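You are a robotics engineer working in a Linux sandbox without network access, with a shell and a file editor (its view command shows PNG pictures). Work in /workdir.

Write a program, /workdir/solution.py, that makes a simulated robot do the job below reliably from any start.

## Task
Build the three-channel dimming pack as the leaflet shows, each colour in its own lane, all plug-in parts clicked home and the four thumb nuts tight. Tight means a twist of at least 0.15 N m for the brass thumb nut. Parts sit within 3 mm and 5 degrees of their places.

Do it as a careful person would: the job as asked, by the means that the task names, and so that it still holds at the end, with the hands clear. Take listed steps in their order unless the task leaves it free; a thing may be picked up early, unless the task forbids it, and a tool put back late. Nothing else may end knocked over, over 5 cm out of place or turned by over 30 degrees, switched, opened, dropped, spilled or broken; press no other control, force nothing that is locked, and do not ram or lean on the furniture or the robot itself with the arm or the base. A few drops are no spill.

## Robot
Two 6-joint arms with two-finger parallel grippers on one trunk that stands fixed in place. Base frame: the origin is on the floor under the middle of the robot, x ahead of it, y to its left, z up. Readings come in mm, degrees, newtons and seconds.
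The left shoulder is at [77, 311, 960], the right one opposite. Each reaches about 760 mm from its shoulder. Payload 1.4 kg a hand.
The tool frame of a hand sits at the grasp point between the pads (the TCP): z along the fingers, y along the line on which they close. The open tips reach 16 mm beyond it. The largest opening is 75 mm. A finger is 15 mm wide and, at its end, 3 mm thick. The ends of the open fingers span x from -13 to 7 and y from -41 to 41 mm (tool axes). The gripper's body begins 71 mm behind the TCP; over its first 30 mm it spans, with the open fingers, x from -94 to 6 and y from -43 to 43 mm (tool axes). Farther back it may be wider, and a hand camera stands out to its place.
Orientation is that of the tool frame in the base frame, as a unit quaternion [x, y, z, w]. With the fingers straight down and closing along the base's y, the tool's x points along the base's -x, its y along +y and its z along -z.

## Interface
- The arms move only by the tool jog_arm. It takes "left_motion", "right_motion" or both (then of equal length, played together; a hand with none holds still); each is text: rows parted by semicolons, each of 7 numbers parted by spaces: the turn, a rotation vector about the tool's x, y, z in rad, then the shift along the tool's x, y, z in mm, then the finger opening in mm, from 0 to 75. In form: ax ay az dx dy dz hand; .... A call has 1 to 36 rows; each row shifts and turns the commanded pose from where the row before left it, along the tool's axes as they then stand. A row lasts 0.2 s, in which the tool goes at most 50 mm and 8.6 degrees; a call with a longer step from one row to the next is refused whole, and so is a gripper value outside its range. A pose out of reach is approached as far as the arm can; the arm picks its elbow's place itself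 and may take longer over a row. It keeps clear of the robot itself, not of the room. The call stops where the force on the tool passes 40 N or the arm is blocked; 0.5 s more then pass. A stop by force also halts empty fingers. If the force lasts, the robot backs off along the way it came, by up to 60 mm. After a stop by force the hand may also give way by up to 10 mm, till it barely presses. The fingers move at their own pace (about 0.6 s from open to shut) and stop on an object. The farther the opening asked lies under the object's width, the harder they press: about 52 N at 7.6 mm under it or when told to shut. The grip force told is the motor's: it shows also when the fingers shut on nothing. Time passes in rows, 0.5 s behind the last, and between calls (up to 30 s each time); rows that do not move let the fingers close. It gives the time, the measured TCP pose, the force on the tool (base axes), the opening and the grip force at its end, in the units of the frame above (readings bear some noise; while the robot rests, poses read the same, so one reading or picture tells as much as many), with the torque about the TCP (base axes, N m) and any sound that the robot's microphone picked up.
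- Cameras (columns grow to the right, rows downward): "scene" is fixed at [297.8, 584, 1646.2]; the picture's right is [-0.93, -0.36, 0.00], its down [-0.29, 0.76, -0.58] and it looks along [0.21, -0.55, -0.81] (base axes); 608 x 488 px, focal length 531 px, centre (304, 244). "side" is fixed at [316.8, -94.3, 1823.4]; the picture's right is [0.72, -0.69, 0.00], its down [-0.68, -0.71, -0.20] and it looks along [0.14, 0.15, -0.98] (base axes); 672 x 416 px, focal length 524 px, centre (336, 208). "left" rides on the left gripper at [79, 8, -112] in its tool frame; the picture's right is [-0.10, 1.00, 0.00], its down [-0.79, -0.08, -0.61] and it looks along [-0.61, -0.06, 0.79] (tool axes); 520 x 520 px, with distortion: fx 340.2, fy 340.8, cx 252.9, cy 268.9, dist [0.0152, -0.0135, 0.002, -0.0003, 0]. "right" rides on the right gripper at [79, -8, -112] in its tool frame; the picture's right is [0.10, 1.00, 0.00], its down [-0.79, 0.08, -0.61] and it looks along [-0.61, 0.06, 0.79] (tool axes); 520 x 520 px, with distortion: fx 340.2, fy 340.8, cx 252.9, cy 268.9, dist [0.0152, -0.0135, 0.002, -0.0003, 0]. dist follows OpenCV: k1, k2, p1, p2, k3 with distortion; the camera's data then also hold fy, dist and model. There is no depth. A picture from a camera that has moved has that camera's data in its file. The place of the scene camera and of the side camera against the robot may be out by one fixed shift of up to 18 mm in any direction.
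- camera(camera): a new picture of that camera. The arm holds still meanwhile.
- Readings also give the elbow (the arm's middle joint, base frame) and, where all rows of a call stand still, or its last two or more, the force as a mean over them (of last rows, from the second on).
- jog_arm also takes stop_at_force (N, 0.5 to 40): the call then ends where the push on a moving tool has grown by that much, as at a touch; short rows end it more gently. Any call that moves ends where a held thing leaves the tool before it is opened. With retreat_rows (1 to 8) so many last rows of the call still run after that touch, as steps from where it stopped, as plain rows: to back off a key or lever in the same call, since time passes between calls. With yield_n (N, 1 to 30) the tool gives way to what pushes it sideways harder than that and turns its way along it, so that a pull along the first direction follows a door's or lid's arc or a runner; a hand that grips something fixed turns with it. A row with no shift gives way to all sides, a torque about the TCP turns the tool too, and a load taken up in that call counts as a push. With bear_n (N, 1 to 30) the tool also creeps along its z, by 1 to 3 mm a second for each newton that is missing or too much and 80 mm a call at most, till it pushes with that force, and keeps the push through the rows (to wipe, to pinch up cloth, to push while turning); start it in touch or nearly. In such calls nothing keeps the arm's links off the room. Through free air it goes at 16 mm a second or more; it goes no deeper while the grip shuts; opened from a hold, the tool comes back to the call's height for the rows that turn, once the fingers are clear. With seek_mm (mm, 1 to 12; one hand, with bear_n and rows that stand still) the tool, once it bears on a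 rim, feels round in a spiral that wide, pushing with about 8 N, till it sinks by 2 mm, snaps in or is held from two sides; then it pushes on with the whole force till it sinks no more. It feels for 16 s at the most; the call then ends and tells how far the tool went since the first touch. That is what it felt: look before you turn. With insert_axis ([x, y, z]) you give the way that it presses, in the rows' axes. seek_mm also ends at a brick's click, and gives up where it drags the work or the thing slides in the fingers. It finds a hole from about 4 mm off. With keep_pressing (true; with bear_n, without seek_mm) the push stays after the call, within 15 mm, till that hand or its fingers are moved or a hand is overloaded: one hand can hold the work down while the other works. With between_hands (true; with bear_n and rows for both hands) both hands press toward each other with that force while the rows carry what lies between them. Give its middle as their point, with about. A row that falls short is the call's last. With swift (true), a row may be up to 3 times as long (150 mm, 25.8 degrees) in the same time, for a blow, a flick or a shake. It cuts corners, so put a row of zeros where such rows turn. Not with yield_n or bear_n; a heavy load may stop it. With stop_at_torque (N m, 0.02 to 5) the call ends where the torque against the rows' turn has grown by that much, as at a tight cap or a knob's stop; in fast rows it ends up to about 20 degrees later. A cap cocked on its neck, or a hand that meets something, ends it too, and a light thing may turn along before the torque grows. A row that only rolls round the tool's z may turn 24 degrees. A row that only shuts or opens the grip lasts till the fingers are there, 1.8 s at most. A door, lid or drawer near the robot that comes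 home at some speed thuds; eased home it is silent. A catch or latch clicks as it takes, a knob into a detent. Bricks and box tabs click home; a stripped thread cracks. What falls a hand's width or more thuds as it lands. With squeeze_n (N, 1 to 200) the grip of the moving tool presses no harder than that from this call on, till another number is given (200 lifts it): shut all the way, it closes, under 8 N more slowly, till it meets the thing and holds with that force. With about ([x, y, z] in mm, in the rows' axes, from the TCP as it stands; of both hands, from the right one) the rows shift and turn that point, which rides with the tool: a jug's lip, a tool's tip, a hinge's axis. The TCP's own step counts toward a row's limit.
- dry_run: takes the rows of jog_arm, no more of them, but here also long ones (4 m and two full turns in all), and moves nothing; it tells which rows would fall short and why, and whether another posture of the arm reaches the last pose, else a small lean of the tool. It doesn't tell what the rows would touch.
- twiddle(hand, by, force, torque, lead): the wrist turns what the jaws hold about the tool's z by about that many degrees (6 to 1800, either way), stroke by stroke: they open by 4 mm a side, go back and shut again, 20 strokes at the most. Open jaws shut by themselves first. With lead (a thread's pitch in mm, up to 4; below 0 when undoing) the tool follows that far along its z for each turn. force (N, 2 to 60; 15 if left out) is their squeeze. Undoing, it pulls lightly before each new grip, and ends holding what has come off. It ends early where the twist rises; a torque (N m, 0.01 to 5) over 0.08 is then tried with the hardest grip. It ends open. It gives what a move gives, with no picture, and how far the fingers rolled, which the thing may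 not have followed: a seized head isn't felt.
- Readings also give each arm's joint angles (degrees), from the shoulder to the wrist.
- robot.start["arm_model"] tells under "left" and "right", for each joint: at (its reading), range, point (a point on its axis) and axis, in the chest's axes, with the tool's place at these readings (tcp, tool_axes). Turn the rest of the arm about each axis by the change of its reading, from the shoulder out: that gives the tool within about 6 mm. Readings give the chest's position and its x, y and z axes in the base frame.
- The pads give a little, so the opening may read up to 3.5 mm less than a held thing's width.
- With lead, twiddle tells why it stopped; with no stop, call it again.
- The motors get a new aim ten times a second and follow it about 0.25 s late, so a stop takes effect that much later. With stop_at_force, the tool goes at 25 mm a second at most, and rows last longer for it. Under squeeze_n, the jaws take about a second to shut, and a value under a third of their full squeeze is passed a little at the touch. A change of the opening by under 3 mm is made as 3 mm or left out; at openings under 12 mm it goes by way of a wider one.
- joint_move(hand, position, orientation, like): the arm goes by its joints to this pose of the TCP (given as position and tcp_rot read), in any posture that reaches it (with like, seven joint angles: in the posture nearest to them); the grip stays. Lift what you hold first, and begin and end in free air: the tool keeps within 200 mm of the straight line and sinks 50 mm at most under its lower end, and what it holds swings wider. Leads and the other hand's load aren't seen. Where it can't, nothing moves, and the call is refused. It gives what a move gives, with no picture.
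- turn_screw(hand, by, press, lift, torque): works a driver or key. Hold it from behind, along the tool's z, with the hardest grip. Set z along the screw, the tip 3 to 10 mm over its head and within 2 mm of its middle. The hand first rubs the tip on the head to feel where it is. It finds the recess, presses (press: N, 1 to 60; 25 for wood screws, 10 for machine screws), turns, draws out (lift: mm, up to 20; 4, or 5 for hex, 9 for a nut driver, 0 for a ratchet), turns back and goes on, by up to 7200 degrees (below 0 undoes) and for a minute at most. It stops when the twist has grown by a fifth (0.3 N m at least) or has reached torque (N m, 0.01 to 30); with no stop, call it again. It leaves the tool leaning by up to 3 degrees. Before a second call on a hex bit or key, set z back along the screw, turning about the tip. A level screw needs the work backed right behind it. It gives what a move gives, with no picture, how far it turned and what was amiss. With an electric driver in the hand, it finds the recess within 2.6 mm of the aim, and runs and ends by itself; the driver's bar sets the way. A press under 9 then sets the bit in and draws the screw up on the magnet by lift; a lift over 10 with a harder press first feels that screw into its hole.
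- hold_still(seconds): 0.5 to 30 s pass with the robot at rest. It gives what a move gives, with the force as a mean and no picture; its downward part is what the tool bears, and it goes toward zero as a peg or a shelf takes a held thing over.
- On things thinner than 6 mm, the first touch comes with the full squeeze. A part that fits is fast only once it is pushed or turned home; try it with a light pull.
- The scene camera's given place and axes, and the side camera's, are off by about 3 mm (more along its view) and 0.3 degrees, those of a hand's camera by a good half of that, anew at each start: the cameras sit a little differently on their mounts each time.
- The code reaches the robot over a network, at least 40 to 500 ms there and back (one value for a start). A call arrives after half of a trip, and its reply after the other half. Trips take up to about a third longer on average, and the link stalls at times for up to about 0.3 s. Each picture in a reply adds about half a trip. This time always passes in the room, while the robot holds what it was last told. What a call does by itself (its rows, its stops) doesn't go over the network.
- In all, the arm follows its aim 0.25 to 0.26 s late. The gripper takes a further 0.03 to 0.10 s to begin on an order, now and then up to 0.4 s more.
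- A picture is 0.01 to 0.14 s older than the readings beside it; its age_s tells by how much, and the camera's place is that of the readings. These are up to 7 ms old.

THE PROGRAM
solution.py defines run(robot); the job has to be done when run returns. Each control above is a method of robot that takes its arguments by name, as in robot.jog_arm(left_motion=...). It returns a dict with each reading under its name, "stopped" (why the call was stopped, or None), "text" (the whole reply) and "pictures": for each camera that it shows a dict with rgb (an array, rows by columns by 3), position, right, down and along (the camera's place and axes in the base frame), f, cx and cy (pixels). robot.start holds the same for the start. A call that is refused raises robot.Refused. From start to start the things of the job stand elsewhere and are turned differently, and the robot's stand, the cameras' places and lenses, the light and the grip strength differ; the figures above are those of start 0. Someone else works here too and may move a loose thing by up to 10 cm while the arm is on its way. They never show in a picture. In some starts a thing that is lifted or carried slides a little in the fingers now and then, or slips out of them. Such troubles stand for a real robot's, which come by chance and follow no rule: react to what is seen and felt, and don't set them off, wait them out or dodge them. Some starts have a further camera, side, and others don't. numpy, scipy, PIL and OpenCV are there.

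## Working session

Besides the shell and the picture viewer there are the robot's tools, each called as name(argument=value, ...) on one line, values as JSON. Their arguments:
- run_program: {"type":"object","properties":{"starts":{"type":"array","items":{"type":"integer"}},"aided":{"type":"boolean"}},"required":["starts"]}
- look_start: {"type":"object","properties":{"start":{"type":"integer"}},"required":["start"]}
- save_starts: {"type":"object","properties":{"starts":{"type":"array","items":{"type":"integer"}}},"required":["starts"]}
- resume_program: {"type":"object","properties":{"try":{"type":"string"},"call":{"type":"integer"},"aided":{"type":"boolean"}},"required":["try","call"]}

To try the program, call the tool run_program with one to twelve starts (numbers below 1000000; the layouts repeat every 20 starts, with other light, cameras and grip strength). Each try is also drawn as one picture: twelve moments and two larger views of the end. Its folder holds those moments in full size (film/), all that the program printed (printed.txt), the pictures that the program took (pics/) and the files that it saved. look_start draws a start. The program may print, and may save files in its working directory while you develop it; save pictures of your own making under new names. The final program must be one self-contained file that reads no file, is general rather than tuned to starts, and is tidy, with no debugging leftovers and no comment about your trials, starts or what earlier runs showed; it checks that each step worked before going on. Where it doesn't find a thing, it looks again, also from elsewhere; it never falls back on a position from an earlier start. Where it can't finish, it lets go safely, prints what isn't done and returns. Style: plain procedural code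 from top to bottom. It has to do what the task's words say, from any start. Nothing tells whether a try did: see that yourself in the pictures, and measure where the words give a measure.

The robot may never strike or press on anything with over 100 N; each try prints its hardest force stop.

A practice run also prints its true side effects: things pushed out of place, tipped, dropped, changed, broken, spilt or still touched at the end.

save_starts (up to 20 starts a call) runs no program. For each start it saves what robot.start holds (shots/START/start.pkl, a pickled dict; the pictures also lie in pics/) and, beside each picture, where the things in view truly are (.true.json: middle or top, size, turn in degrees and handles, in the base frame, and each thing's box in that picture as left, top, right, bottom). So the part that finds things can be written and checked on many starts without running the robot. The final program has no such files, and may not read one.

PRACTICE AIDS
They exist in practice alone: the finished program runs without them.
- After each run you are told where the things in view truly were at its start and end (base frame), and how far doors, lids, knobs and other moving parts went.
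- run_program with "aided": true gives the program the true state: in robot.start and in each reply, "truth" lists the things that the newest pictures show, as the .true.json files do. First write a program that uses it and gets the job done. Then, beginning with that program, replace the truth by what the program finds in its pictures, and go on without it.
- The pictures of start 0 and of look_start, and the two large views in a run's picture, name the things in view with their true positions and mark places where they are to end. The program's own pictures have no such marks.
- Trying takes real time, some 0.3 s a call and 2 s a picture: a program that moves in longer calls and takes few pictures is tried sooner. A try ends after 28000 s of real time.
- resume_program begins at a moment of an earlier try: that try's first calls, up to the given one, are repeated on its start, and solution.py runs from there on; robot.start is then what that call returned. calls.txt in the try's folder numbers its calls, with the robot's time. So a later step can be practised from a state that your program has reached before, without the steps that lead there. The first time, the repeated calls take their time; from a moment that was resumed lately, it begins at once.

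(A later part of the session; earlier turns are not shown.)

```bash
cd /workdir; grep -v "refit\|creep\|line_up\|found\|case match\|twist\|  end \|drag " runs/035_start22/log.txt | cut -c1-190 | head -330
```

```text
[79 c50 v23] case [ 539.41 -143.68   -0.01] start 22
[79 c50 v23] CK 50 calibrated
[152 c93 v44] CK 93 surveyed
[177 c100 v47]   examined green dimmer [-156.6   11.     6.4] tilt 90 score 0.78 lead 0.34 marks 0.54 sunk -1.92 3 views
[177 c100 v47] aside ('left', np.float64(36.0), '2.3', 't50 y-90', 't-34 y40', array([-144. ,  210. ,    2.3]))
[201 c113 v48]     shut 35.0 for 36.0 58.6
[227 c127 v53]   examined yellow fuse [-126.5   71.4   -2.7] tilt 90 score 0.69 lead 0.15 marks 0.00 sunk -1.79 3 views
[227 c127 v53] aside ('right', np.float64(24.0), '0.2', 't-26 y90', 't52 y20', array([-92.  , 238.  ,   1.35]))
[238 c134 v54]     shut 23.0 for 24.0 58.3
[269 c151 v59]   examined yellow fuse [-61.3 144.9  -3.7] tilt 89 score 0.76 lead 0.22 marks 0.00 sunk 0.30 3 views
[269 c151 v59] aside ('left', np.float64(24.0), '0.2', 't11 y-4', 't10 y60', array([-66. , 294. ,  -3.7]))
[280 c158 v60]     shut 23.0 for 24.0 58.4
[297 c168 v63] hook right t-0 y-0 129.40927456709437
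[328 c188 v64] DRAWN [ 4.82 -0.78  0.    0.    0.   -1.77]
[328 c188 v64] CK 188 drawn
[341 c195 v67]   examined white outlet [120.7 181.1   6.3] tilt 0 score 0.92 lead 0.16 marks 0.98 sunk 0.45 3 views
[341 c195 v67] plan white outlet [120.7 181.1   6.3] tilt 0 score 0.92 lead 0.16 marks 0.98 sunk 0.45 ('right', 34.0, '0.8', 't28 y49', 't28 y-2', True)
[359 c204 v68]     shut 33.2 for 34.0 57.9
[376 c214 v72]   LANDED outlet [-0.51 -0.26  4.82 -0.01 -0.14  0.33]
[379 c215 v72]     press 12 J2 4.0 
[382 c216 v72]     press 16 J2 5.3 
[384 c217 v72]     press 20 J2 6.6 
[384 c218 v72]   !! jog_arm None ['heard: snap']
[388 c218 v72]     press 24 J2 7.9 snap
[388 c219 v73]   HOME outlet [-0.29 -0.24  0.84  0.12  0.71  0.02]
[393 c222 v73] CK 222 FITTED outlet white
[406 c229 v76]   examined white outlet [186.7 180.    6.1] tilt 0 score 0.72 lead 0.13 marks 0.97 sunk 1.04 3 views
[406 c229 v76] plan white outlet [186.7 180.    6.1] tilt 0 score 0.72 lead 0.13 marks 0.97 sunk 1.04 ('left', 28.0, '3.0', 't36 y-49', 't36 y-50', False)
[420 c238 v77]     shut 27.0 for 28.0 57.8
[446 c253 v82]   examined white outlet [109.   45.4   8.6] tilt 0 score 0.75 lead 0.15 marks 0.98 sunk -3.85 3 views
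[446 c253 v82] plan white outlet [109.   45.4   8.6] tilt 0 score 0.75 lead 0.15 marks 0.98 sunk -3.85 ('right', 28.0, '1.8', 't8 y-50', 't8 y88', True)
[460 c261 v83]     shut 27.0 for 28.0 58.0
[479 c271 v87]   LANDED outlet [ 0.09 -0.56  5.01 -0.09 -0.14 -0.27]
[481 c272 v87]     press 12 J2 3.7 
[483 c273 v87]     press 16 J2 4.9 
[486 c274 v87]     press 20 J2 6.2 
[486 c275 v87]   !! jog_arm None ['heard: snap']
[488 c275 v87]     press 24 J2 7.4 snap
[488 c276 v88]   HOME outlet [ 0.1  -0.37  1.1  -0.45 -0.2   0.01]
[493 c279 v88] CK 279 FITTED outlet white
[508 c286 v91]   examined white outlet [134.9 321.2   5.6] tilt 0 score 0.92 lead 0.15 marks 0.98 sunk 2.31 3 views
[508 c286 v91] plan white outlet [134.9 321.2   5.6] tilt 0 score 0.92 lead 0.15 marks 0.98 sunk 2.31 ('left', 28.0, '3.5', 't4 y96', 't4 y-90', False)
[519 c293 v92]     shut 27.2 for 28.0 57.7
[544 c308 v97]   examined white outlet [  1.3 153.6   7. ] tilt 0 score 0.89 lead 0.15 marks 0.98 sunk -0.78 3 views
[544 c308 v97] plan white outlet [  1.3 153.6   7. ] tilt 0 score 0.89 lead 0.15 marks 0.98 sunk -0.78 ('right', 28.0, '1.8', 't8 y90', 't8 y88', True)
[561 c317 v98]     shut 27.0 for 28.0 58.2
[577 c327 v102]   LANDED outlet [ 0.11 -0.76  5.04 -0.21 -0.2   0.03]
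[580 c328 v102]     press 12 J2 3.5 
[582 c329 v102]     press 16 J2 4.7 
[584 c330 v102]     press 20 J2 5.8 
[584 c331 v102]   !! jog_arm None ['heard: snap']
[587 c331 v102]     press 24 J2 7.0 snap
[587 c332 v103]   HOME outlet [ 0.09 -0.87  1.53  1.93 -0.17  0.09]
[592 c335 v103] CK 335 FITTED outlet white
[606 c342 v106]   examined yellow fuse [ 16.1 236.7   0.8] tilt 0 score 0.85 lead 0.12 marks 0.98 sunk 1.33 3 views
[606 c342 v106] plan yellow fuse [ 16.1 236.7   0.8] tilt 0 score 0.85 lead 0.12 marks 0.98 sunk 1.33 ('right', 12.0, '0.5', 't-8 y-70', 't-8 y88', True)
[628 c355 v107]     shut 11.0 for 12.0 57.6
[647 c365 v111]   LANDED fuse [ 0.15 -0.55  5.93 -0.58 -0.32  0.  ]
[649 c366 v111]     press 12 J2 3.6 
[652 c367 v111]     press 16 J2 4.9 
[654 c368 v111]     press 20 J2 6.1 
[656 c369 v111]     press 24 J2 7.3 
[659 c370 v111]     press 28 J2 8.5 
[662 c371 v111]     press 32 J2 9.7 
[665 c372 v111]     press 36 J2 10.9 
[669 c373 v111]     press 37 J2 11.3 
[674 c376 v112]   LANDED fuse [ 0.16 -0.78  3.44 -0.5  -0.28  0.  ]
[678 c377 v112]     press 37 J2 11.3 
[678 c378 v112]   !! jog_arm stopped in row 8 (right hand): the force on the tool passed its limit at 42 N (the readings are from after the stop); the commanded pose is now the measured one 
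[680 c378 v112]     press 45 J2 13.6 
[680 c379 v112]   !! jog_arm stopped in row 7 (right hand): the force on the tool passed its limit at 46 N (the readings are from after the stop); the commanded pose is now the measured one 
[682 c379 v112]     press 52 J2 15.8 
[693 c385 v113]   LANDED fuse [ 5.29  2.37  8.13  0.39 -0.88 -0.73]
[699 c388 v114]   LANDED fuse [ 3.36  1.07  7.92  0.37 -1.53 -0.2 ]
[706 c391 v115]   LANDED fuse [ 0.08 -0.56  6.14  0.   -0.74 -0.03]
[709 c392 v115]     press 37 J2 11.3 
[709 c393 v115]   !! jog_arm stopped in row 8 (right hand): the force on the tool passed its limit at 42 N (the readings are from after the stop); the commanded pose is now the measured one 
[712 c393 v115]     press 45 J2 13.6 
[712 c394 v115]   !! jog_arm stopped in row 7 (right hand): the force on the tool passed its limit at 48 N (the readings are from after the stop); the commanded pose is now the measured one 
[714 c394 v115]     press 52 J2 15.8 
[714 c394 v115] TROUBLE the fuse did not go home
[714 c394 v115] CK 394 trouble
[753 c417 v120]   examined yellow fuse [ 22.6 236.7   0.9] tilt 0 score 0.87 lead 0.12 marks 0.98 sunk 1.04 3 views
[753 c417 v120] plan yellow fuse [ 22.6 236.7   0.9] tilt 0 score 0.87 lead 0.12 marks 0.98 sunk 1.04 ('right', 12.0, '0.6', 't-8 y-70', 't-8 y89', True)
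[775 c431 v121]     shut 11.0 for 12.0 57.7
[798 c443 v126]   LANDED fuse [ 0.14 -0.45  5.28 -0.32 -0.3  -0.04]
[800 c444 v126]     press 12 J2 3.6 
[802 c445 v126]     press 16 J2 4.8 
[805 c446 v126]     press 20 J2 6.0 
[805 c447 v126]   !! jog_arm None ['heard: snap']
[807 c447 v126]     press 24 J2 7.3 snap
stops so far: 4, the hardest at 48 N
[807 c448 v127]   HOME fuse [ 0.26 -0.57  0.79 -0.33  0.21 -0.55]
[812 c451 v127] CK 451 FITTED fuse yellow
[826 c458 v130]   examined yellow fuse [ 56.9 294.1  -4.1] tilt 90 score 0.87 lead 0.24 marks 0.61 sunk 1.06 3 views
[826 c458 v130] plan yellow fuse [ 56.9 294.1  -4.1] tilt 90 score 0.87 lead 0.24 marks 0.61 sunk 1.06 ('left', 24.0, '0.0', 't-30 y59', 't54 y-80', False)
[835 c463 v131]     shut 23.0 for 24.0 58.1
[866 c480 v136]   examined yellow fuse [115.   -9.8   3. ] tilt 1 score 0.82 lead 0.13 marks 0.98 sunk -2.96 3 views
[866 c480 v136] plan yellow fuse [115.   -9.8   3. ] tilt 1 score 0.82 lead 0.13 marks 0.98 sunk -2.96 ('right', 24.0, '0.8', 't8 y100', 't8 y-1', True)
[880 c490 v137]     shut 23.0 for 24.0 58.3
[901 c502 v142]   LANDED fuse [ 2.02 -0.06  1.35  0.12  0.05 -0.22]
[904 c503 v142]     press 12 J2 3.4 
[906 c504 v142]     press 16 J2 4.5 
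[908 c505 v142]     press 20 J2 5.6 
[911 c506 v142]     press 24 J2 6.8 
[914 c507 v142]     press 28 J2 7.9 
[916 c508 v142]     press 32 J2 9.0 
[919 c509 v142]     press 36 J2 10.1 
[923 c510 v142]     press 38 J2 10.7 
[928 c513 v143]   LANDED fuse [ 1.98 -0.09  1.23  0.02 -0.34 -0.38]
[932 c514 v143]     press 38 J2 10.7 
[932 c515 v143]   !! jog_arm stopped in row 8 (right hand): the force on the tool passed its limit at 40 N (the readings are from after the stop); the commanded pose is now the measured one 
[935 c515 v143]     press 46 J2 12.9 
[935 c516 v143]   !! jog_arm stopped in row 7 (right hand): the force on the tool passed its limit at 45 N (the readings are from after the stop); the commanded pose is now the measured one 
[937 c516 v143]     press 53 J2 15.0 
[946 c522 v144]   LANDED fuse [ 1.94 -0.05  1.55  0.15 -0.75 -0.1 ]
[950 c523 v144]     press 38 J2 10.7 
[950 c524 v144]   !! jog_arm stopped in row 9 (right hand): the force on the tool passed its limit at 40 N (the readings are from after the stop); the commanded pose is now the measured one 
[953 c524 v144]     press 46 J2 12.8 
[953 c525 v144]   !! jog_arm stopped in row 7 (right hand): the force on the tool passed its limit at 45 N (the readings are from after the stop); the commanded pose is now the measured one 
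[955 c525 v144]     press 53 J2 15.0 
[955 c525 v144] TROUBLE the fuse did not go home
[955 c525 v144] CK 525 trouble
[987 c545 v149]   examined yellow fuse [114.2  -7.9   1.6] tilt 0 score 0.81 lead 0.13 marks 0.98 sunk -0.26 3 views
[987 c545 v149] plan yellow fuse [114.2  -7.9   1.6] tilt 0 score 0.81 lead 0.13 marks 0.98 sunk -0.26 ('right', 12.0, '0.9', 't4 y10', 't4 y89', True)
[998 c552 v150]     shut 11.0 for 12.0 57.8
[1015 c562 v154]   LANDED fuse [ 0.09 -0.03  3.01 -0.42 -0.14 -0.02]
[1018 c563 v154]     press 12 J2 3.4 
[1018 c564 v154]   !! jog_arm None ['heard: snap']
[1020 c564 v154]     press 16 J2 4.5 snap
stops so far: 8, the hardest at 48 N
[1020 c565 v155]   HOME fuse [ 0.05 -0.25 -0.06 -0.46 -0.48  0.03]
[1025 c568 v155] CK 568 FITTED fuse yellow
[1039 c575 v158]   examined yellow fuse [106.5 298.7  -4.5] tilt 89 score 0.81 lead 0.24 marks 0.00 sunk 2.30 3 views
[1039 c575 v158] plan yellow fuse [106.5 298.7  -4.5] tilt 89 score 0.81 lead 0.24 marks 0.00 sunk 2.30 ('left', 24.0, '0.3', 't3 y-4', 't2 y80', False)
[1052 c583 v159]     shut 23.0 for 24.0 58.2
[1076 c597 v164]   examined yellow fuse [107.6 294.2  -4.5] tilt 90 score 1.00 lead 0.31 marks 0.93 sunk 1.80 3 views
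[1076 c597 v164] plan yellow fuse [107.6 294.2  -4.5] tilt 90 score 1.00 lead 0.31 marks 0.93 sunk 1.80 ('left', 24.0, '0.1', 't-34 y78', 't53 y-80', False)
[1089 c605 v165]     shut 23.2 for 24.0 57.8
[1120 c621 v170]   examined yellow fuse [112.2 -10.7   3.1] tilt 1 score 0.78 lead 0.13 marks 0.97 sunk -3.26 3 views
[1120 c621 v170] plan yellow fuse [112.2 -10.7   3.1] tilt 1 score 0.78 lead 0.13 marks 0.97 sunk -3.26 ('right', 12.0, '0.8', 't4 y11', 't4 y89', True)
[1132 c629 v171]     shut 11.0 for 12.0 58.5
[1150 c639 v175]   LANDED fuse [ 0.11  0.09  4.   -0.56 -0.13  0.22]
[1152 c640 v175]     press 12 J2 3.2 
[1155 c641 v175]     press 16 J2 4.2 
[1157 c642 v175]     press 20 J2 5.3 
[1157 c643 v175]   !! jog_arm None ['heard: snap']
[1159 c643 v175]     press 24 J2 6.3 snap
stops so far: 8, the hardest at 48 N
[1159 c644 v176]   HOME fuse [ 0.08 -0.29  0.14 -0.15 -0.28  0.19]
[1164 c647 v176] CK 647 FITTED fuse yellow
[1179 c654 v179]   examined red dimmer [ 63.1 190.3   5. ] tilt 90 score 0.81 lead 0.15 marks 0.90 sunk 0.84 3 views
[1179 c654 v179] plan red dimmer [ 63.1 190.3   5. ] tilt 90 score 0.81 lead 0.15 marks 0.90 sunk 0.84 ('right', 36.0, '2.4', 't50 y-17', 't-34 y-80', False)
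[1199 c665 v180]     shut 35.2 for 36.0 57.8
[1222 c679 v185]   examined red dimmer [113.1  66.8   3.5] tilt 0 score 0.85 lead 0.39 marks 0.68 sunk -2.21 3 views
[1222 c679 v185] plan red dimmer [113.1  66.8   3.5] tilt 0 score 0.85 lead 0.39 marks 0.68 sunk -2.21 ('right', 36.0, '1.7', 't-0 y-80', 't-0 y-1', True)
[1243 c691 v186]     shut 35.0 for 36.0 57.2
[1260 c701 v190]   LANDED dimmer [-0.33 -0.    4.57 -0.35  0.33  0.07]
[1262 c702 v190]     press 12 J2 3.4 
[1265 c703 v190]     press 16 J2 4.5 
[1267 c704 v190]     press 20 J2 5.6 
[1267 c705 v190]   !! jog_arm None ['heard: snap']
[1269 c705 v190]     press 24 J2 6.8 snap
stops so far: 8, the hardest at 48 N
[1269 c706 v191]   HOME dimmer [-0.35 -0.1   0.39 -0.35  0.13  0.16]
[1274 c709 v191] CK 709 FITTED dimmer red
[1288 c716 v194]   examined green dimmer [-23.3 193.7  10.2] tilt 67 score -0.85 lead 0.01 marks 0.00 sunk 10.73 3 views
[1375 c766 v218]   examined green dimmer [ -4.1 163.2   1.8] tilt 0 score 0.76 lead 0.37 marks 0.08 sunk 1.21 3 views
[1375 c766 v218] plan green dimmer [ -4.1 163.2   1.8] tilt 0 score 0.76 lead 0.37 marks 0.08 sunk 1.21 ('right', 30.0, '1.7', 't0 y-52', 't-0 y89', True)
[1389 c773 v219]     shut 29.0 for 30.0 58.1
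[1412 c785 v224]   LANDED dimmer [ 0.02 -0.37  3.94 -0.43 -0.18 -0.2 ]
[1414 c786 v224]     press 12 J2 3.1 
[1416 c787 v224]     press 16 J2 4.1 
[1418 c788 v224]     press 20 J2 5.1 
[1418 c789 v224]   !! jog_arm None ['heard: snap']
[1421 c789 v224]     press 24 J2 6.1 snap
stops so far: 8, the hardest at 48 N
[1421 c790 v225]   HOME dimmer [ 0.06 -0.42 -0.03 -0.39 -0.07 -0.36]
[1426 c793 v225] CK 793 FITTED dimmer green
[1440 c800 v228]   examined blue dimmer [ -4.7 382.9   0.7] tilt 95 score 0.49 lead 0.30 marks 0.00 sunk 1.21 3 views
[1440 c800 v228] plan blue dimmer [ -4.7 382.9   0.7] tilt 95 score 0.49 lead 0.30 marks 0.00 sunk 1.21 ('left', 36.0, '0.2', 't-25 y12', 't56 y-60', False)
[1456 c810 v229]     shut 31.0 for 36.0 57.7
[1456 c810 v229] TROUBLE the fingers missed the dimmer
[1456 c810 v229] CK 810 trouble
[1552 c866 v254]   examined blue dimmer [-11.9 391.   -3.6] tilt 90 score 0.56 lead 0.29 marks 0.00 sunk 2.38 3 views
[1552 c866 v254] plan blue dimmer [-11.9 391.   -3.6] tilt 90 score 0.56 lead 0.29 marks 0.00 sunk 2.38 ('left', 30.0, '0.3', 't-22 y3', 't56 y30', False)
[1564 c873 v255]     shut 29.0 for 30.0 57.8
[1586 c886 v260]   examined blue dimmer [-24.6 239.9   2. ] tilt 1 score 0.82 lead 0.46 marks 0.76 sunk 0.98 3 views
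[1586 c886 v260] plan blue dimmer [-24.6 239.9   2. ] tilt 1 score 0.82 lead 0.46 marks 0.76 sunk 0.98 ('right', 36.0, '1.7', 't-4 y-61', 't-4 y-1', True)
[1602 c895 v261]     shut 35.0 for 36.0 57.8
[1619 c905 v265]   LANDED dimmer [-0.09 -0.17  4.03 -0.05 -0.23  0.02]
[1622 c906 v265]     press 12 J2 2.9 
[1623 c907 v265]     press 16 J2 3.8 
[1623 c908 v265]   !! jog_arm None ['heard: snap']
[1625 c908 v265]     press 20 J2 4.8 snap
stops so far: 8, the hardest at 48 N
[1625 c909 v266]   HOME dimmer [-0.19 -0.16  0.29  0.03 -0.22 -0.02]
[1630 c912 v266] CK 912 FITTED dimmer blue
[1646 c924 v268]     shut 68.2 for 68.0 57.5
[1660 c932 v271]   PLATE [-0.6  -0.03  3.24 -0.09 -0.03 -0.08] [-1.0, 0.5, -0.8]
[1668 c934 v272]   PLATE [-1.02 -0.15  0.32  0.13 -0.47  0.12] [1.2, 1.3, 0.0]
[1670 c936 v273]     press 8 J2 2.2 snap
stops so far: 8, the hardest at 48 N
[1672 c937 v273]   PLATE END [-0.34 -1.14  0.68  0.24 -1.41  0.1 ]
[1674 c940 v274] CK 940 FITTED plate black
[1689 c947 v277]   examined yellow nut [-58.1 163.6  -0.8] tilt 0 score 0.72 lead 0.37 marks 0.95 sunk -0.37 3 views
[1689 c947 v277] plan yellow nut [-58.1 163.6  -0.8] tilt 0 score 0.72 lead 0.37 marks 0.95 sunk -0.37 ('right', 24.0, '1.7', 't-0 y111', 't-0 y95', True)
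[1708 c957 v278]     shut 22.5 for 24.0 57.7
[1736 c973 v285]   NUT LANDED [-2.2  -1.11  5.38  0.21  0.36 -0.16] stroke 15
[1743 c976 v286]   NUT LANDED [-1.34 -0.7   5.56  0.35 -0.13 -0.13] stroke 15
[1746 c978 v287]   NUT TURNED [  1.03   0.77   4.4   -0.11   0.4  -69.9 ]
[1751 c981 v288]   nut turns 0.19 [0.72 0.4  5.73]
[1777 c988 v289]   nut turns 1.44 [0.73 0.03 4.83]
[1803 c995 v290]   nut turns 2.69 [0.79 0.46 2.8 ]
[1828 c1002 v291]   nut turns 3.94 [0.89 0.77 1.24]
[1854 c1009 v292]   nut turns 5.19 [0.74 0.48 0.58]
[1877 c1018 v293]   nut turns 5.97 [ 1.3   1.09 -1.42]
[1896 c1030 v293] CK 1030 FITTED nut yellow
[1910 c1037 v296]   examined yellow nut [-91.3 262.7 -10.5] tilt 35 score 0.63 lead 0.30 marks 0.95 sunk 0.99 3 views
[1910 c1037 v296] plan yellow nut [-91.3 262.7 -10.5] tilt 35 score 0.63 lead 0.30 marks 0.95 sunk 0.99 ('right', 24.0, '1.1', 't-15 y161', 't20 y12', True)
[1931 c1047 v297]     shut 22.2 for 24.0 57.8
[1951 c1059 v302]   NUT LANDED [ 1.07  0.67  5.71 -0.94  0.33 -0.3 ] stroke 31
[1956 c1061 v303]   NUT TURNED [   0.47    1.09    5.44   -0.46    2.31 -150.89]
[1962 c1064 v304]   nut turns 0.42 [0.25 0.43 5.38]
[1987 c1071 v305]   nut turns 1.67 [0.73 0.76 3.24]
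[2014 c1078 v306]   nut turns 2.92 [0.25 0.45 2.77]
[2040 c1085 v307]   nut turns 4.17 [0.82 0.73 0.78]
[2066 c1092 v308]   nut turns 5.42 [ 1.06  0.94 -1.04]
[2096 c1107 v309]   nut turns 6.14 [ 0.73  0.58 -0.8 ]
[2108 c1115 v309] CK 1115 FITTED nut yellow
[2121 c1122 v312]   examined yellow nut [-33.2 288.   -1.4] tilt 0 score 0.77 lead 0.38 marks 0.95 sunk 0.94 3 views
[2121 c1122 v312] plan yellow nut [-33.2 288.   -1.4] tilt 0 score 0.77 lead 0.38 marks 0.95 sunk 0.94 ('left', 24.0, '1.7', 't-0 y-6', 't-0 y-48', True)
[2134 c1130 v313]     shut 22.5 for 24.0 57.6
[2150 c1140 v317]   NUT LANDED [ 0.51  1.01  5.68  0.22  1.27 -0.22] stroke 31
[2154 c1142 v318]   NUT TURNED [   0.84    1.22    5.21    3.6    -0.05 -150.27]
[2160 c1145 v319]   nut turns 0.42 [1.01 1.26 4.  ]
[2186 c1152 v320]   nut turns 1.67 [0.7  1.22 3.65]
[2212 c1159 v321]   nut turns 2.92 [0.42 1.24 3.03]
[2238 c1166 v322]   nut turns 4.17 [0.89 1.27 0.93]
[2264 c1173 v323]   nut turns 5.42 [0.5  1.22 0.57]
[2298 c1191 v323] CK 1191 FITTED nut yellow
[2308 c1197 v326]   examined yellow nut [-52.2 341.3  -1.9] tilt 1 score 0.78 lead 0.32 marks 0.95 sunk 1.90 3 views
[2308 c1197 v326] plan yellow nut [-52.2 341.3  -1.9] tilt 1 score 0.78 lead 0.32 marks 0.95 sunk 1.90 ('left', 24.0, '3.8', 't-8 y89', 't-8 y-60', False)
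[2321 c1205 v327]     shut 22.5 for 24.0 57.8
[2343 c1218 v332]   examined yellow nut [-44.8 244.3  -1. ] tilt 0 score 0.73 lead 0.38 marks 0.95 sunk 0.09 3 views
[2343 c1218 v332] plan yellow nut [-44.8 244.3  -1. ] tilt 0 score 0.73 lead 0.38 marks 0.95 sunk 0.09 ('right', 24.0, '1.9', 't-0 y-35', 't-0 y-1', True)
[2364 c1230 v333]     shut 22.0 for 24.0 58.0
[2381 c1240 v337]   NUT LANDED [-0.32  0.25  6.75  0.47 -0.71 -0.38] stroke 31
[2386 c1242 v338]   NUT TURNED [   1.28    2.21    6.58    0.2    -0.68 -150.27]
[2391 c1245 v339]   nut turns 0.42 [0.79 1.05 4.83]
[2417 c1252 v340]   nut turns 1.67 [0.75 0.76 4.09]
[2443 c1259 v341]   nut turns 2.92 [0.38 0.31 3.98]
[2469 c1266 v342]   nut turns 4.17 [0.6  0.46 2.28]
[2494 c1273 v343]   nut turns 5.42 [0.82 0.53 0.79]
[2529 c1292 v343] CK 1292 FITTED nut yellow
[2539 c1298 v346]   examined red lens [  -0.9 -274.4   -4.1] tilt 0 score 0.89 lead 0.17 marks 0.00 sunk -2.65 3 views
[2539 c1298 v346] plan red lens [  -0.9 -274.4   -4.1] tilt 0 score 0.89 lead 0.17 marks 0.00 sunk -2.65 ('right', 17.0, '1.1', 't-8 y8', 't-8 y35', True)
[2551 c1305 v347]     shut 16.0 for 17.0 58.4
[2577 c1321 v354]   LANDED lens [-0.94 -0.37  2.91 -0.3   0.13 -0.16]
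[2577 c1322 v354]   !! jog_arm None ['heard: snap']
[2579 c1322 v354]     press 12 J2 3.6 snap
stops so far: 8, the hardest at 48 N
[2579 c1323 v355]   HOME lens [-0.6  -0.56  1.97 -0.31  0.75 -0.01]
[2584 c1326 v355] CK 1326 FITTED lens red
[2596 c1332 v358]   examined green lens [ -41.9 -324.4   -4.6] tilt 0 score 0.95 lead 0.20 marks 0.00 sunk -1.81 3 views
[2596 c1332 v358] plan green lens [ -41.9 -324.4   -4.6] tilt 0 score 0.95 lead 0.20 marks 0.00 sunk -1.81 ('right', 17.0, '1.1', 't-8 y-91', 't-8 y-1', True)
[2610 c1339 v359]     shut 15.8 for 17.0 58.2
[2630 c1351 v364]   LANDED lens [ 0.43 -1.18 11.25  0.09 -0.21 -0.39]
[2636 c1354 v365]   LANDED lens [ 0.33  0.84 11.44  0.22 -0.16 -0.35]
[2639 c1355 v365]     press 12 J2 3.4 
[2641 c1356 v365]     press 16 J2 4.5 
[2643 c1357 v365]     press 20 J2 5.6 
[2646 c1358 v365]     press 24 J2 6.7 
[2648 c1359 v365]     press 28 J2 7.8 
[2651 c1360 v365]     press 32 J2 8.9 
[2654 c1361 v365]     press 36 J2 10.1 
[2656 c1362 v365]     press 38 J2 10.6 
[2662 c1365 v366]   LANDED lens [ 0.76 -0.15  6.31  0.01  8.46 -0.14]
[2669 c1368 v367]   LANDED lens [-0.63 -0.48  7.06  0.1  -0.26 -0.1 ]
[2672 c1369 v367]     press 38 J2 10.6 
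[2672 c1370 v367]   !! jog_arm stopped in row 7 (right hand): the force on the tool passed its limit at 40 N (the readings are from after the stop); the commanded pose is now the measured on
[2674 c1370 v367]     press 46 J2 12.8 
[2674 c1371 v367]   !! jog_arm stopped in row 6 (right hand): the force on the tool passed its limit at 48 N (the readings are from after the stop); the commanded pose is now the measured on
[2677 c1371 v367]     press 53 J2 14.9 
[2686 c1377 v368]   LANDED lens [-2.79  0.22 10.11  0.04 16.67  0.14]
[2693 c1380 v369]   LANDED lens [-2.28  0.67  7.9  -0.42 -0.38  0.28]
[2700 c1383 v370]   LANDED lens [ 1.63  2.04  7.92 -0.06 -1.03  0.11]
[2706 c1386 v371]   LANDED lens [-0.62  1.44  7.89 -0.09 -0.91  0.24]
[2710 c1387 v371]     press 38 J2 10.6 
[2710 c1388 v371]   !! jog_arm stopped in row 11 (right hand): the force on the tool passed its limit at 41 N (the readings are from after the stop); the commanded pose is now the measured o
[2713 c1388 v371]     press 46 J2 12.7 
[2713 c1389 v371]   !! jog_arm stopped in row 10 (right hand): the force on the tool passed its limit at 44 N (the readings are from after the stop); the commanded pose is now the measured o
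[2716 c1389 v371]     press 53 J2 14.9 
[2716 c1389 v371] TROUBLE the lens did not go home
[2716 c1389 v371] CK 1389 trouble
[2751 c1410 v376]   examined green lens [ -39.9 -326.3   -4.6] tilt 0 score 0.98 lead 0.21 marks 0.00 sunk -1.85 3 views
[2751 c1410 v376] plan green lens [ -39.9 -326.3   -4.6] tilt 0 score 0.98 lead 0.21 marks 0.00 sunk -1.85 ('right', 17.0, '1.1', 't-8 y-71', 't-8 y-1', True)
[2764 c1417 v377]     shut 15.8 for 17.0 58.0
[2782 c1427 v381]   LANDED lens [-2.49 -0.57  6.3   0.26 -1.08 -0.17]
[2788 c1430 v382]   LANDED lens [ 2.46  1.15 12.33  0.67 -0.28 -0.19]
[2795 c1433 v383]   LANDED lens [ 1.56 -0.56 12.33  0.46 -0.34 -0.22]
[2801 c1436 v384]   LANDED lens [ 1.    0.32 12.37  0.5  -0.51 -0.22]
[2804 c1437 v384]     press 12 J2 3.4 
[2806 c1438 v384]     press 16 J2 4.5 
[2808 c1439 v384]     press 20 J2 5.6 
[2811 c1440 v384]     press 24 J2 6.7 
[2813 c1441 v384]     press 28 J2 7.8 
[2816 c1442 v384]     press 32 J2 8.9 
[2819 c1443 v384]     press 36 J2 10.1 
[2822 c1444 v384]     press 38 J2 10.6 
[2827 c1447 v385]   LANDED lens [ 1.97 -0.2   6.37  0.57 13.8  -0.5 ]
[2834 c1450 v386]   LANDED lens [-3.69 -1.03 11.65  0.21  0.01 -0.14]
[2841 c1453 v387]   LANDED lens [ 0.11 -0.17  6.76  0.31 -0.18 -0.45]
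[2847 c1456 v388]   LANDED lens [-0.44 -0.21  6.85  0.16 -0.14 -0.55]
[2851 c1457 v388]     press 38 J2 10.6 
[2851 c1458 v388]   !! jog_arm stopped in row 8 (right hand): the force on the tool passed its limit at 41 N (the readings are from after the stop); the commanded pose is now the measured on
[2853 c1458 v388]     press 46 J2 12.8 
[2853 c1459 v388]   !! jog_arm stopped in row 7 (right hand): the force on the tool passed its limit at 46 N (the readings are from after the stop); the commanded pose is now the measured on
[2855 c1459 v388]     press 53 J2 14.9 
[2855 c1459 v388] TROUBLE the lens did not go home
[2855 c1459 v388] CK 1459 trouble
[2888 c1479 v393]   examined green lens [ -39.4 -323.1   -4.3] tilt 0 score 0.95 lead 0.23 marks 0.00 sunk -2.47 3 views
[2888 c1479 v393] plan green lens [ -39.4 -323.1   -4.3] tilt 0 score 0.95 lead 0.23 marks 0.00 sunk -2.47 ('right', 17.0, '1.4', 't-8 y-93', 't-8 y-1', True)
[2902 c1486 v394]     shut 15.8 for 17.0 57.7
[2919 c1496 v398]   LANDED lens [-0.6  -0.27  3.62  0.22  0.21 -0.57]
[2919 c1497 v398]   !! jog_arm None ['heard: snap']
[2922 c1497 v398]     press 12 J2 3.3 snap
stops so far: 14, the hardest at 48 N
[2922 c1498 v399]   HOME lens [-2.05 -0.32  4.51  0.32  4.44 -0.56]
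[2927 c1501 v399] CK 1501 FITTED lens green
```

View /workdir/runs/035_start22/film.png

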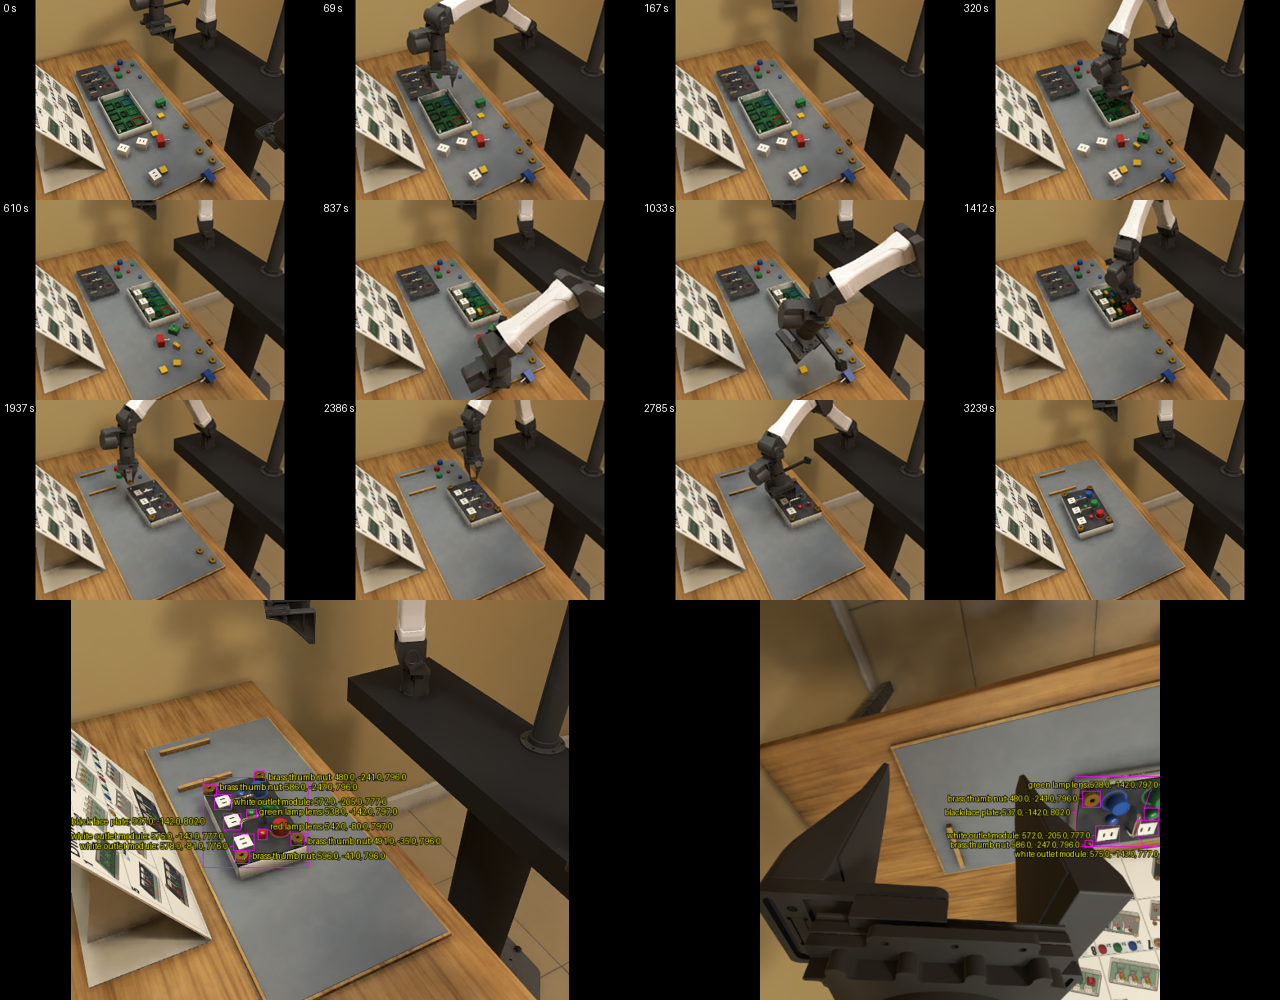

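```bash
cd /workdir && ls -l --time-style=full-iso runs/035_start22/{v0001.pkl,v0100.pkl,v0200.pkl,v0300.pkl,v0400.pkl,log.txt} runs/035_start21/{v0001.pkl,v0100.pkl,v0200.pkl,log.txt} | cut -c24-; du -sh runs; df -h . | tail -1; grep -v "refit\|creep\|line_up\|found\|case match\|twist\|  end " runs/035_start22/log.txt | cut -c1-170 | awk -F'[[ ]' '$2>2927' | head -150
```

```text
t  53159 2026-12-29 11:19:12.574714455 +0000 runs/035_start21/log.txt
t 468670 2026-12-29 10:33:24.369835821 +0000 runs/035_start21/v0001.pkl
t 416138 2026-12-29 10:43:26.794683764 +0000 runs/035_start21/v0100.pkl
t 401383 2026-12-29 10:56:15.897724582 +0000 runs/035_start21/v0200.pkl
t  89781 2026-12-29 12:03:45.557140304 +0000 runs/035_start22/log.txt
t 433961 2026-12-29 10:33:22.428775717 +0000 runs/035_start22/v0001.pkl
t 435271 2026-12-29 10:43:02.228963285 +0000 runs/035_start22/v0100.pkl
t 463434 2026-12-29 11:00:39.984925391 +0000 runs/035_start22/v0200.pkl
t 431165 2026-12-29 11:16:22.141053374 +0000 runs/035_start22/v0300.pkl
t 415878 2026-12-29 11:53:52.110326325 +0000 runs/035_start22/v0400.pkl
2.6G	runs
/dev/vda        252G  4.2G   78G   6% /
stops so far: 4, the hardest at 48 N
stops so far: 8, the hardest at 48 N
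stops so far: 8, the hardest at 48 N
stops so far: 8, the hardest at 48 N
stops so far: 8, the hardest at 48 N
stops so far: 8, the hardest at 48 N
stops so far: 8, the hardest at 48 N
stops so far: 8, the hardest at 48 N
stops so far: 14, the hardest at 48 N
[2937 c1507 v402]   examined blue lens [ -32.8 -211.1   -4.9] tilt 0 score 0.96 lead 0.21 marks 0.00 sunk -1.21 3 views
[2937 c1507 v402] plan blue lens [ -32.8 -211.1   -4.9] tilt 0 score 0.96 lead 0.21 marks 0.00 sunk -1.21 ('right', 17.0, '1.0', 't-4 y-65', 't-4 y-1', True)
[2953 c1516 v403]     shut 15.8 for 17.0 58.0
[2967 c1525 v406]   !! jog_arm None ['heard: snap']
[2970 c1526 v407]   HOME lens [-1.91 -0.17  3.93 -0.15  0.67 -0.4 ]
[2975 c1529 v407] CK 1529 FITTED lens blue
[2985 c1535 v410]   examined red knob [  38.5 -322.1    0.8] tilt 1 score 0.71 lead 0.41 marks 0.00 sunk -2.07 3 views
[2985 c1535 v410] plan red knob [  38.5 -322.1    0.8] tilt 1 score 0.71 lead 0.41 marks 0.00 sunk -2.07 ('right', 26.0, '1.7', 't-1 y61', 't-0 y-1', True)
[3000 c1545 v411]     shut 26.5 for 26.0 57.7
[3018 c1555 v415]   LANDED knob [ 0.22  1.08  4.03  0.37  0.15 -0.08]
[3020 c1556 v415]     press 12 J2 3.4 
[3023 c1557 v415]     press 16 J2 4.5 
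[3025 c1558 v415]     press 20 J2 5.6 
[3025 c1559 v415]   !! jog_arm None ['heard: snap']
[3027 c1559 v415]     press 24 J2 6.7 snap
stops so far: 14, the hardest at 48 N
[3027 c1560 v416]   HOME knob [-0.09  0.83  1.29  0.26  1.56 -0.19]
[3032 c1563 v416] CK 1563 FITTED knob red
[3043 c1569 v419]   examined green knob [  50.9 -260.8    0.2] tilt 1 score 0.69 lead 0.39 marks 0.00 sunk -0.97 3 views
[3043 c1569 v419] plan green knob [  50.9 -260.8    0.2] tilt 1 score 0.69 lead 0.39 marks 0.00 sunk -0.97 ('right', 26.0, '1.5', 't-1 y46', 't-0 y-1', True)
[3053 c1575 v420]     shut 26.5 for 26.0 57.8
[3070 c1585 v424]   LANDED knob [ 0.44  0.81  2.96  0.48  0.52 -0.38]
[3072 c1586 v424]     press 12 J2 3.1 
[3074 c1587 v424]     press 16 J2 4.1 
[3074 c1588 v424]   !! jog_arm None ['heard: snap']
[3077 c1588 v424]     press 20 J2 5.1 snap
stops so far: 14, the hardest at 48 N
[3077 c1589 v425]   HOME knob [-0.14  1.01  1.04  0.72  0.5  -0.08]
[3082 c1592 v425] CK 1592 FITTED knob green
[3092 c1598 v428]   examined blue knob [   6.4 -367.2    0.9] tilt 1 score 0.69 lead 0.40 marks 0.00 sunk -2.04 3 views
[3092 c1598 v428] plan blue knob [   6.4 -367.2    0.9] tilt 1 score 0.69 lead 0.40 marks 0.00 sunk -2.04 ('right', 26.0, '1.7', 't-1 y68', 't-0 y-1', True)
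[3104 c1604 v429]     shut 26.5 for 26.0 58.2
[3120 c1614 v433]   LANDED knob [ 0.24  0.61  5.03  0.36 -0.65 -0.34]
[3123 c1615 v433]     press 12 J2 2.8 
[3123 c1616 v433]   !! jog_arm None ['heard: snap']
[3125 c1616 v433]     press 16 J2 3.8 snap
stops so far: 14, the hardest at 48 N
[3125 c1617 v434]   HOME knob [ 0.09  0.43  0.74  0.19 -1.54 -0.29]
[3130 c1620 v434] CK 1620 FITTED knob blue
[3146 c1632 v436]     drag 2 of 128 F 4.7 [-13.98  -0.78  -0.18  -0.67   2.43  -0.05]
[3148 c1633 v436]     drag 3 of 128 F 7.5 [-15.11  -1.53   0.02  -0.66   3.02  -0.07]
[3150 c1634 v436]     drag 4 of 128 F 10.3 [-15.01  -1.91   0.31  -0.64   3.02  -0.19]
[3150 c1635 v436]   !! jog_arm stopped in row 4 (right hand): the arm was blocked; the commanded pose is now the measured one []
[3159 c1641 v437] BACK [-129.49    0.42    0.      0.      0.     -0.34]
[3159 c1641 v437] TROUBLE the pack did not follow
[3159 c1641 v437] CK 1641 trouble
[3180 c1658 v440]     drag 2 of 127 F 5.7 [-14.04  -1.09   0.31  -0.69   2.68  -0.13]
[3182 c1659 v440]     drag 3 of 127 F 8.5 [-14.81  -1.77   0.53  -0.92   2.8   -0.16]
[3183 c1660 v440]     drag 4 of 127 F 11.3 [-15.11  -1.95   0.45  -0.92   2.92  -0.16]
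[3185 c1661 v440]     drag 5 of 127 F 14.1 [-15.02  -2.72   0.64  -0.9    2.93  -0.28]
[3187 c1662 v440]     drag 81 of 127 F 6.9 [ 59.49  -3.04   2.32  -0.03 -12.49  -2.6 ]
[3189 c1663 v440]     drag 84 of 127 F 8.5 [-12.96  -4.02   1.38  -1.13   2.69  -2.29]
[3189 c1664 v440]   !! jog_arm stopped in row 3 (right hand): the arm was blocked; the commanded pose is now the measured one []
[3198 c1670 v441] BACK [-47.44  -1.9    0.     0.     0.    -2.87]
[3198 c1670 v441] TROUBLE the pack did not follow
[3198 c1670 v441] CK 1670 trouble
[3215 c1684 v444]     drag 2 of 48 F 4.7 [-13.83  -0.88   1.01  -0.42   3.19  -0.77]
[3217 c1685 v444]     drag 3 of 48 F 7.5 [-15.47  -2.07   1.02  -0.52   3.32  -1.03]
[3218 c1686 v444]     drag 4 of 48 F 10.3 [-14.92  -2.48   1.11  -0.52   3.32  -1.05]
[3220 c1687 v444]     drag 5 of 48 F 13.1 [-14.41  -3.02   1.28  -0.65   3.22  -0.89]
[3220 c1688 v444]   !! jog_arm stopped in row 4 (right hand): the arm was blocked; the commanded pose is now the measured one []
[3229 c1694 v445] BACK [-11.46  -0.36   0.     0.     0.    -2.9 ]
[3229 c1694 v445] ALL DONE
```

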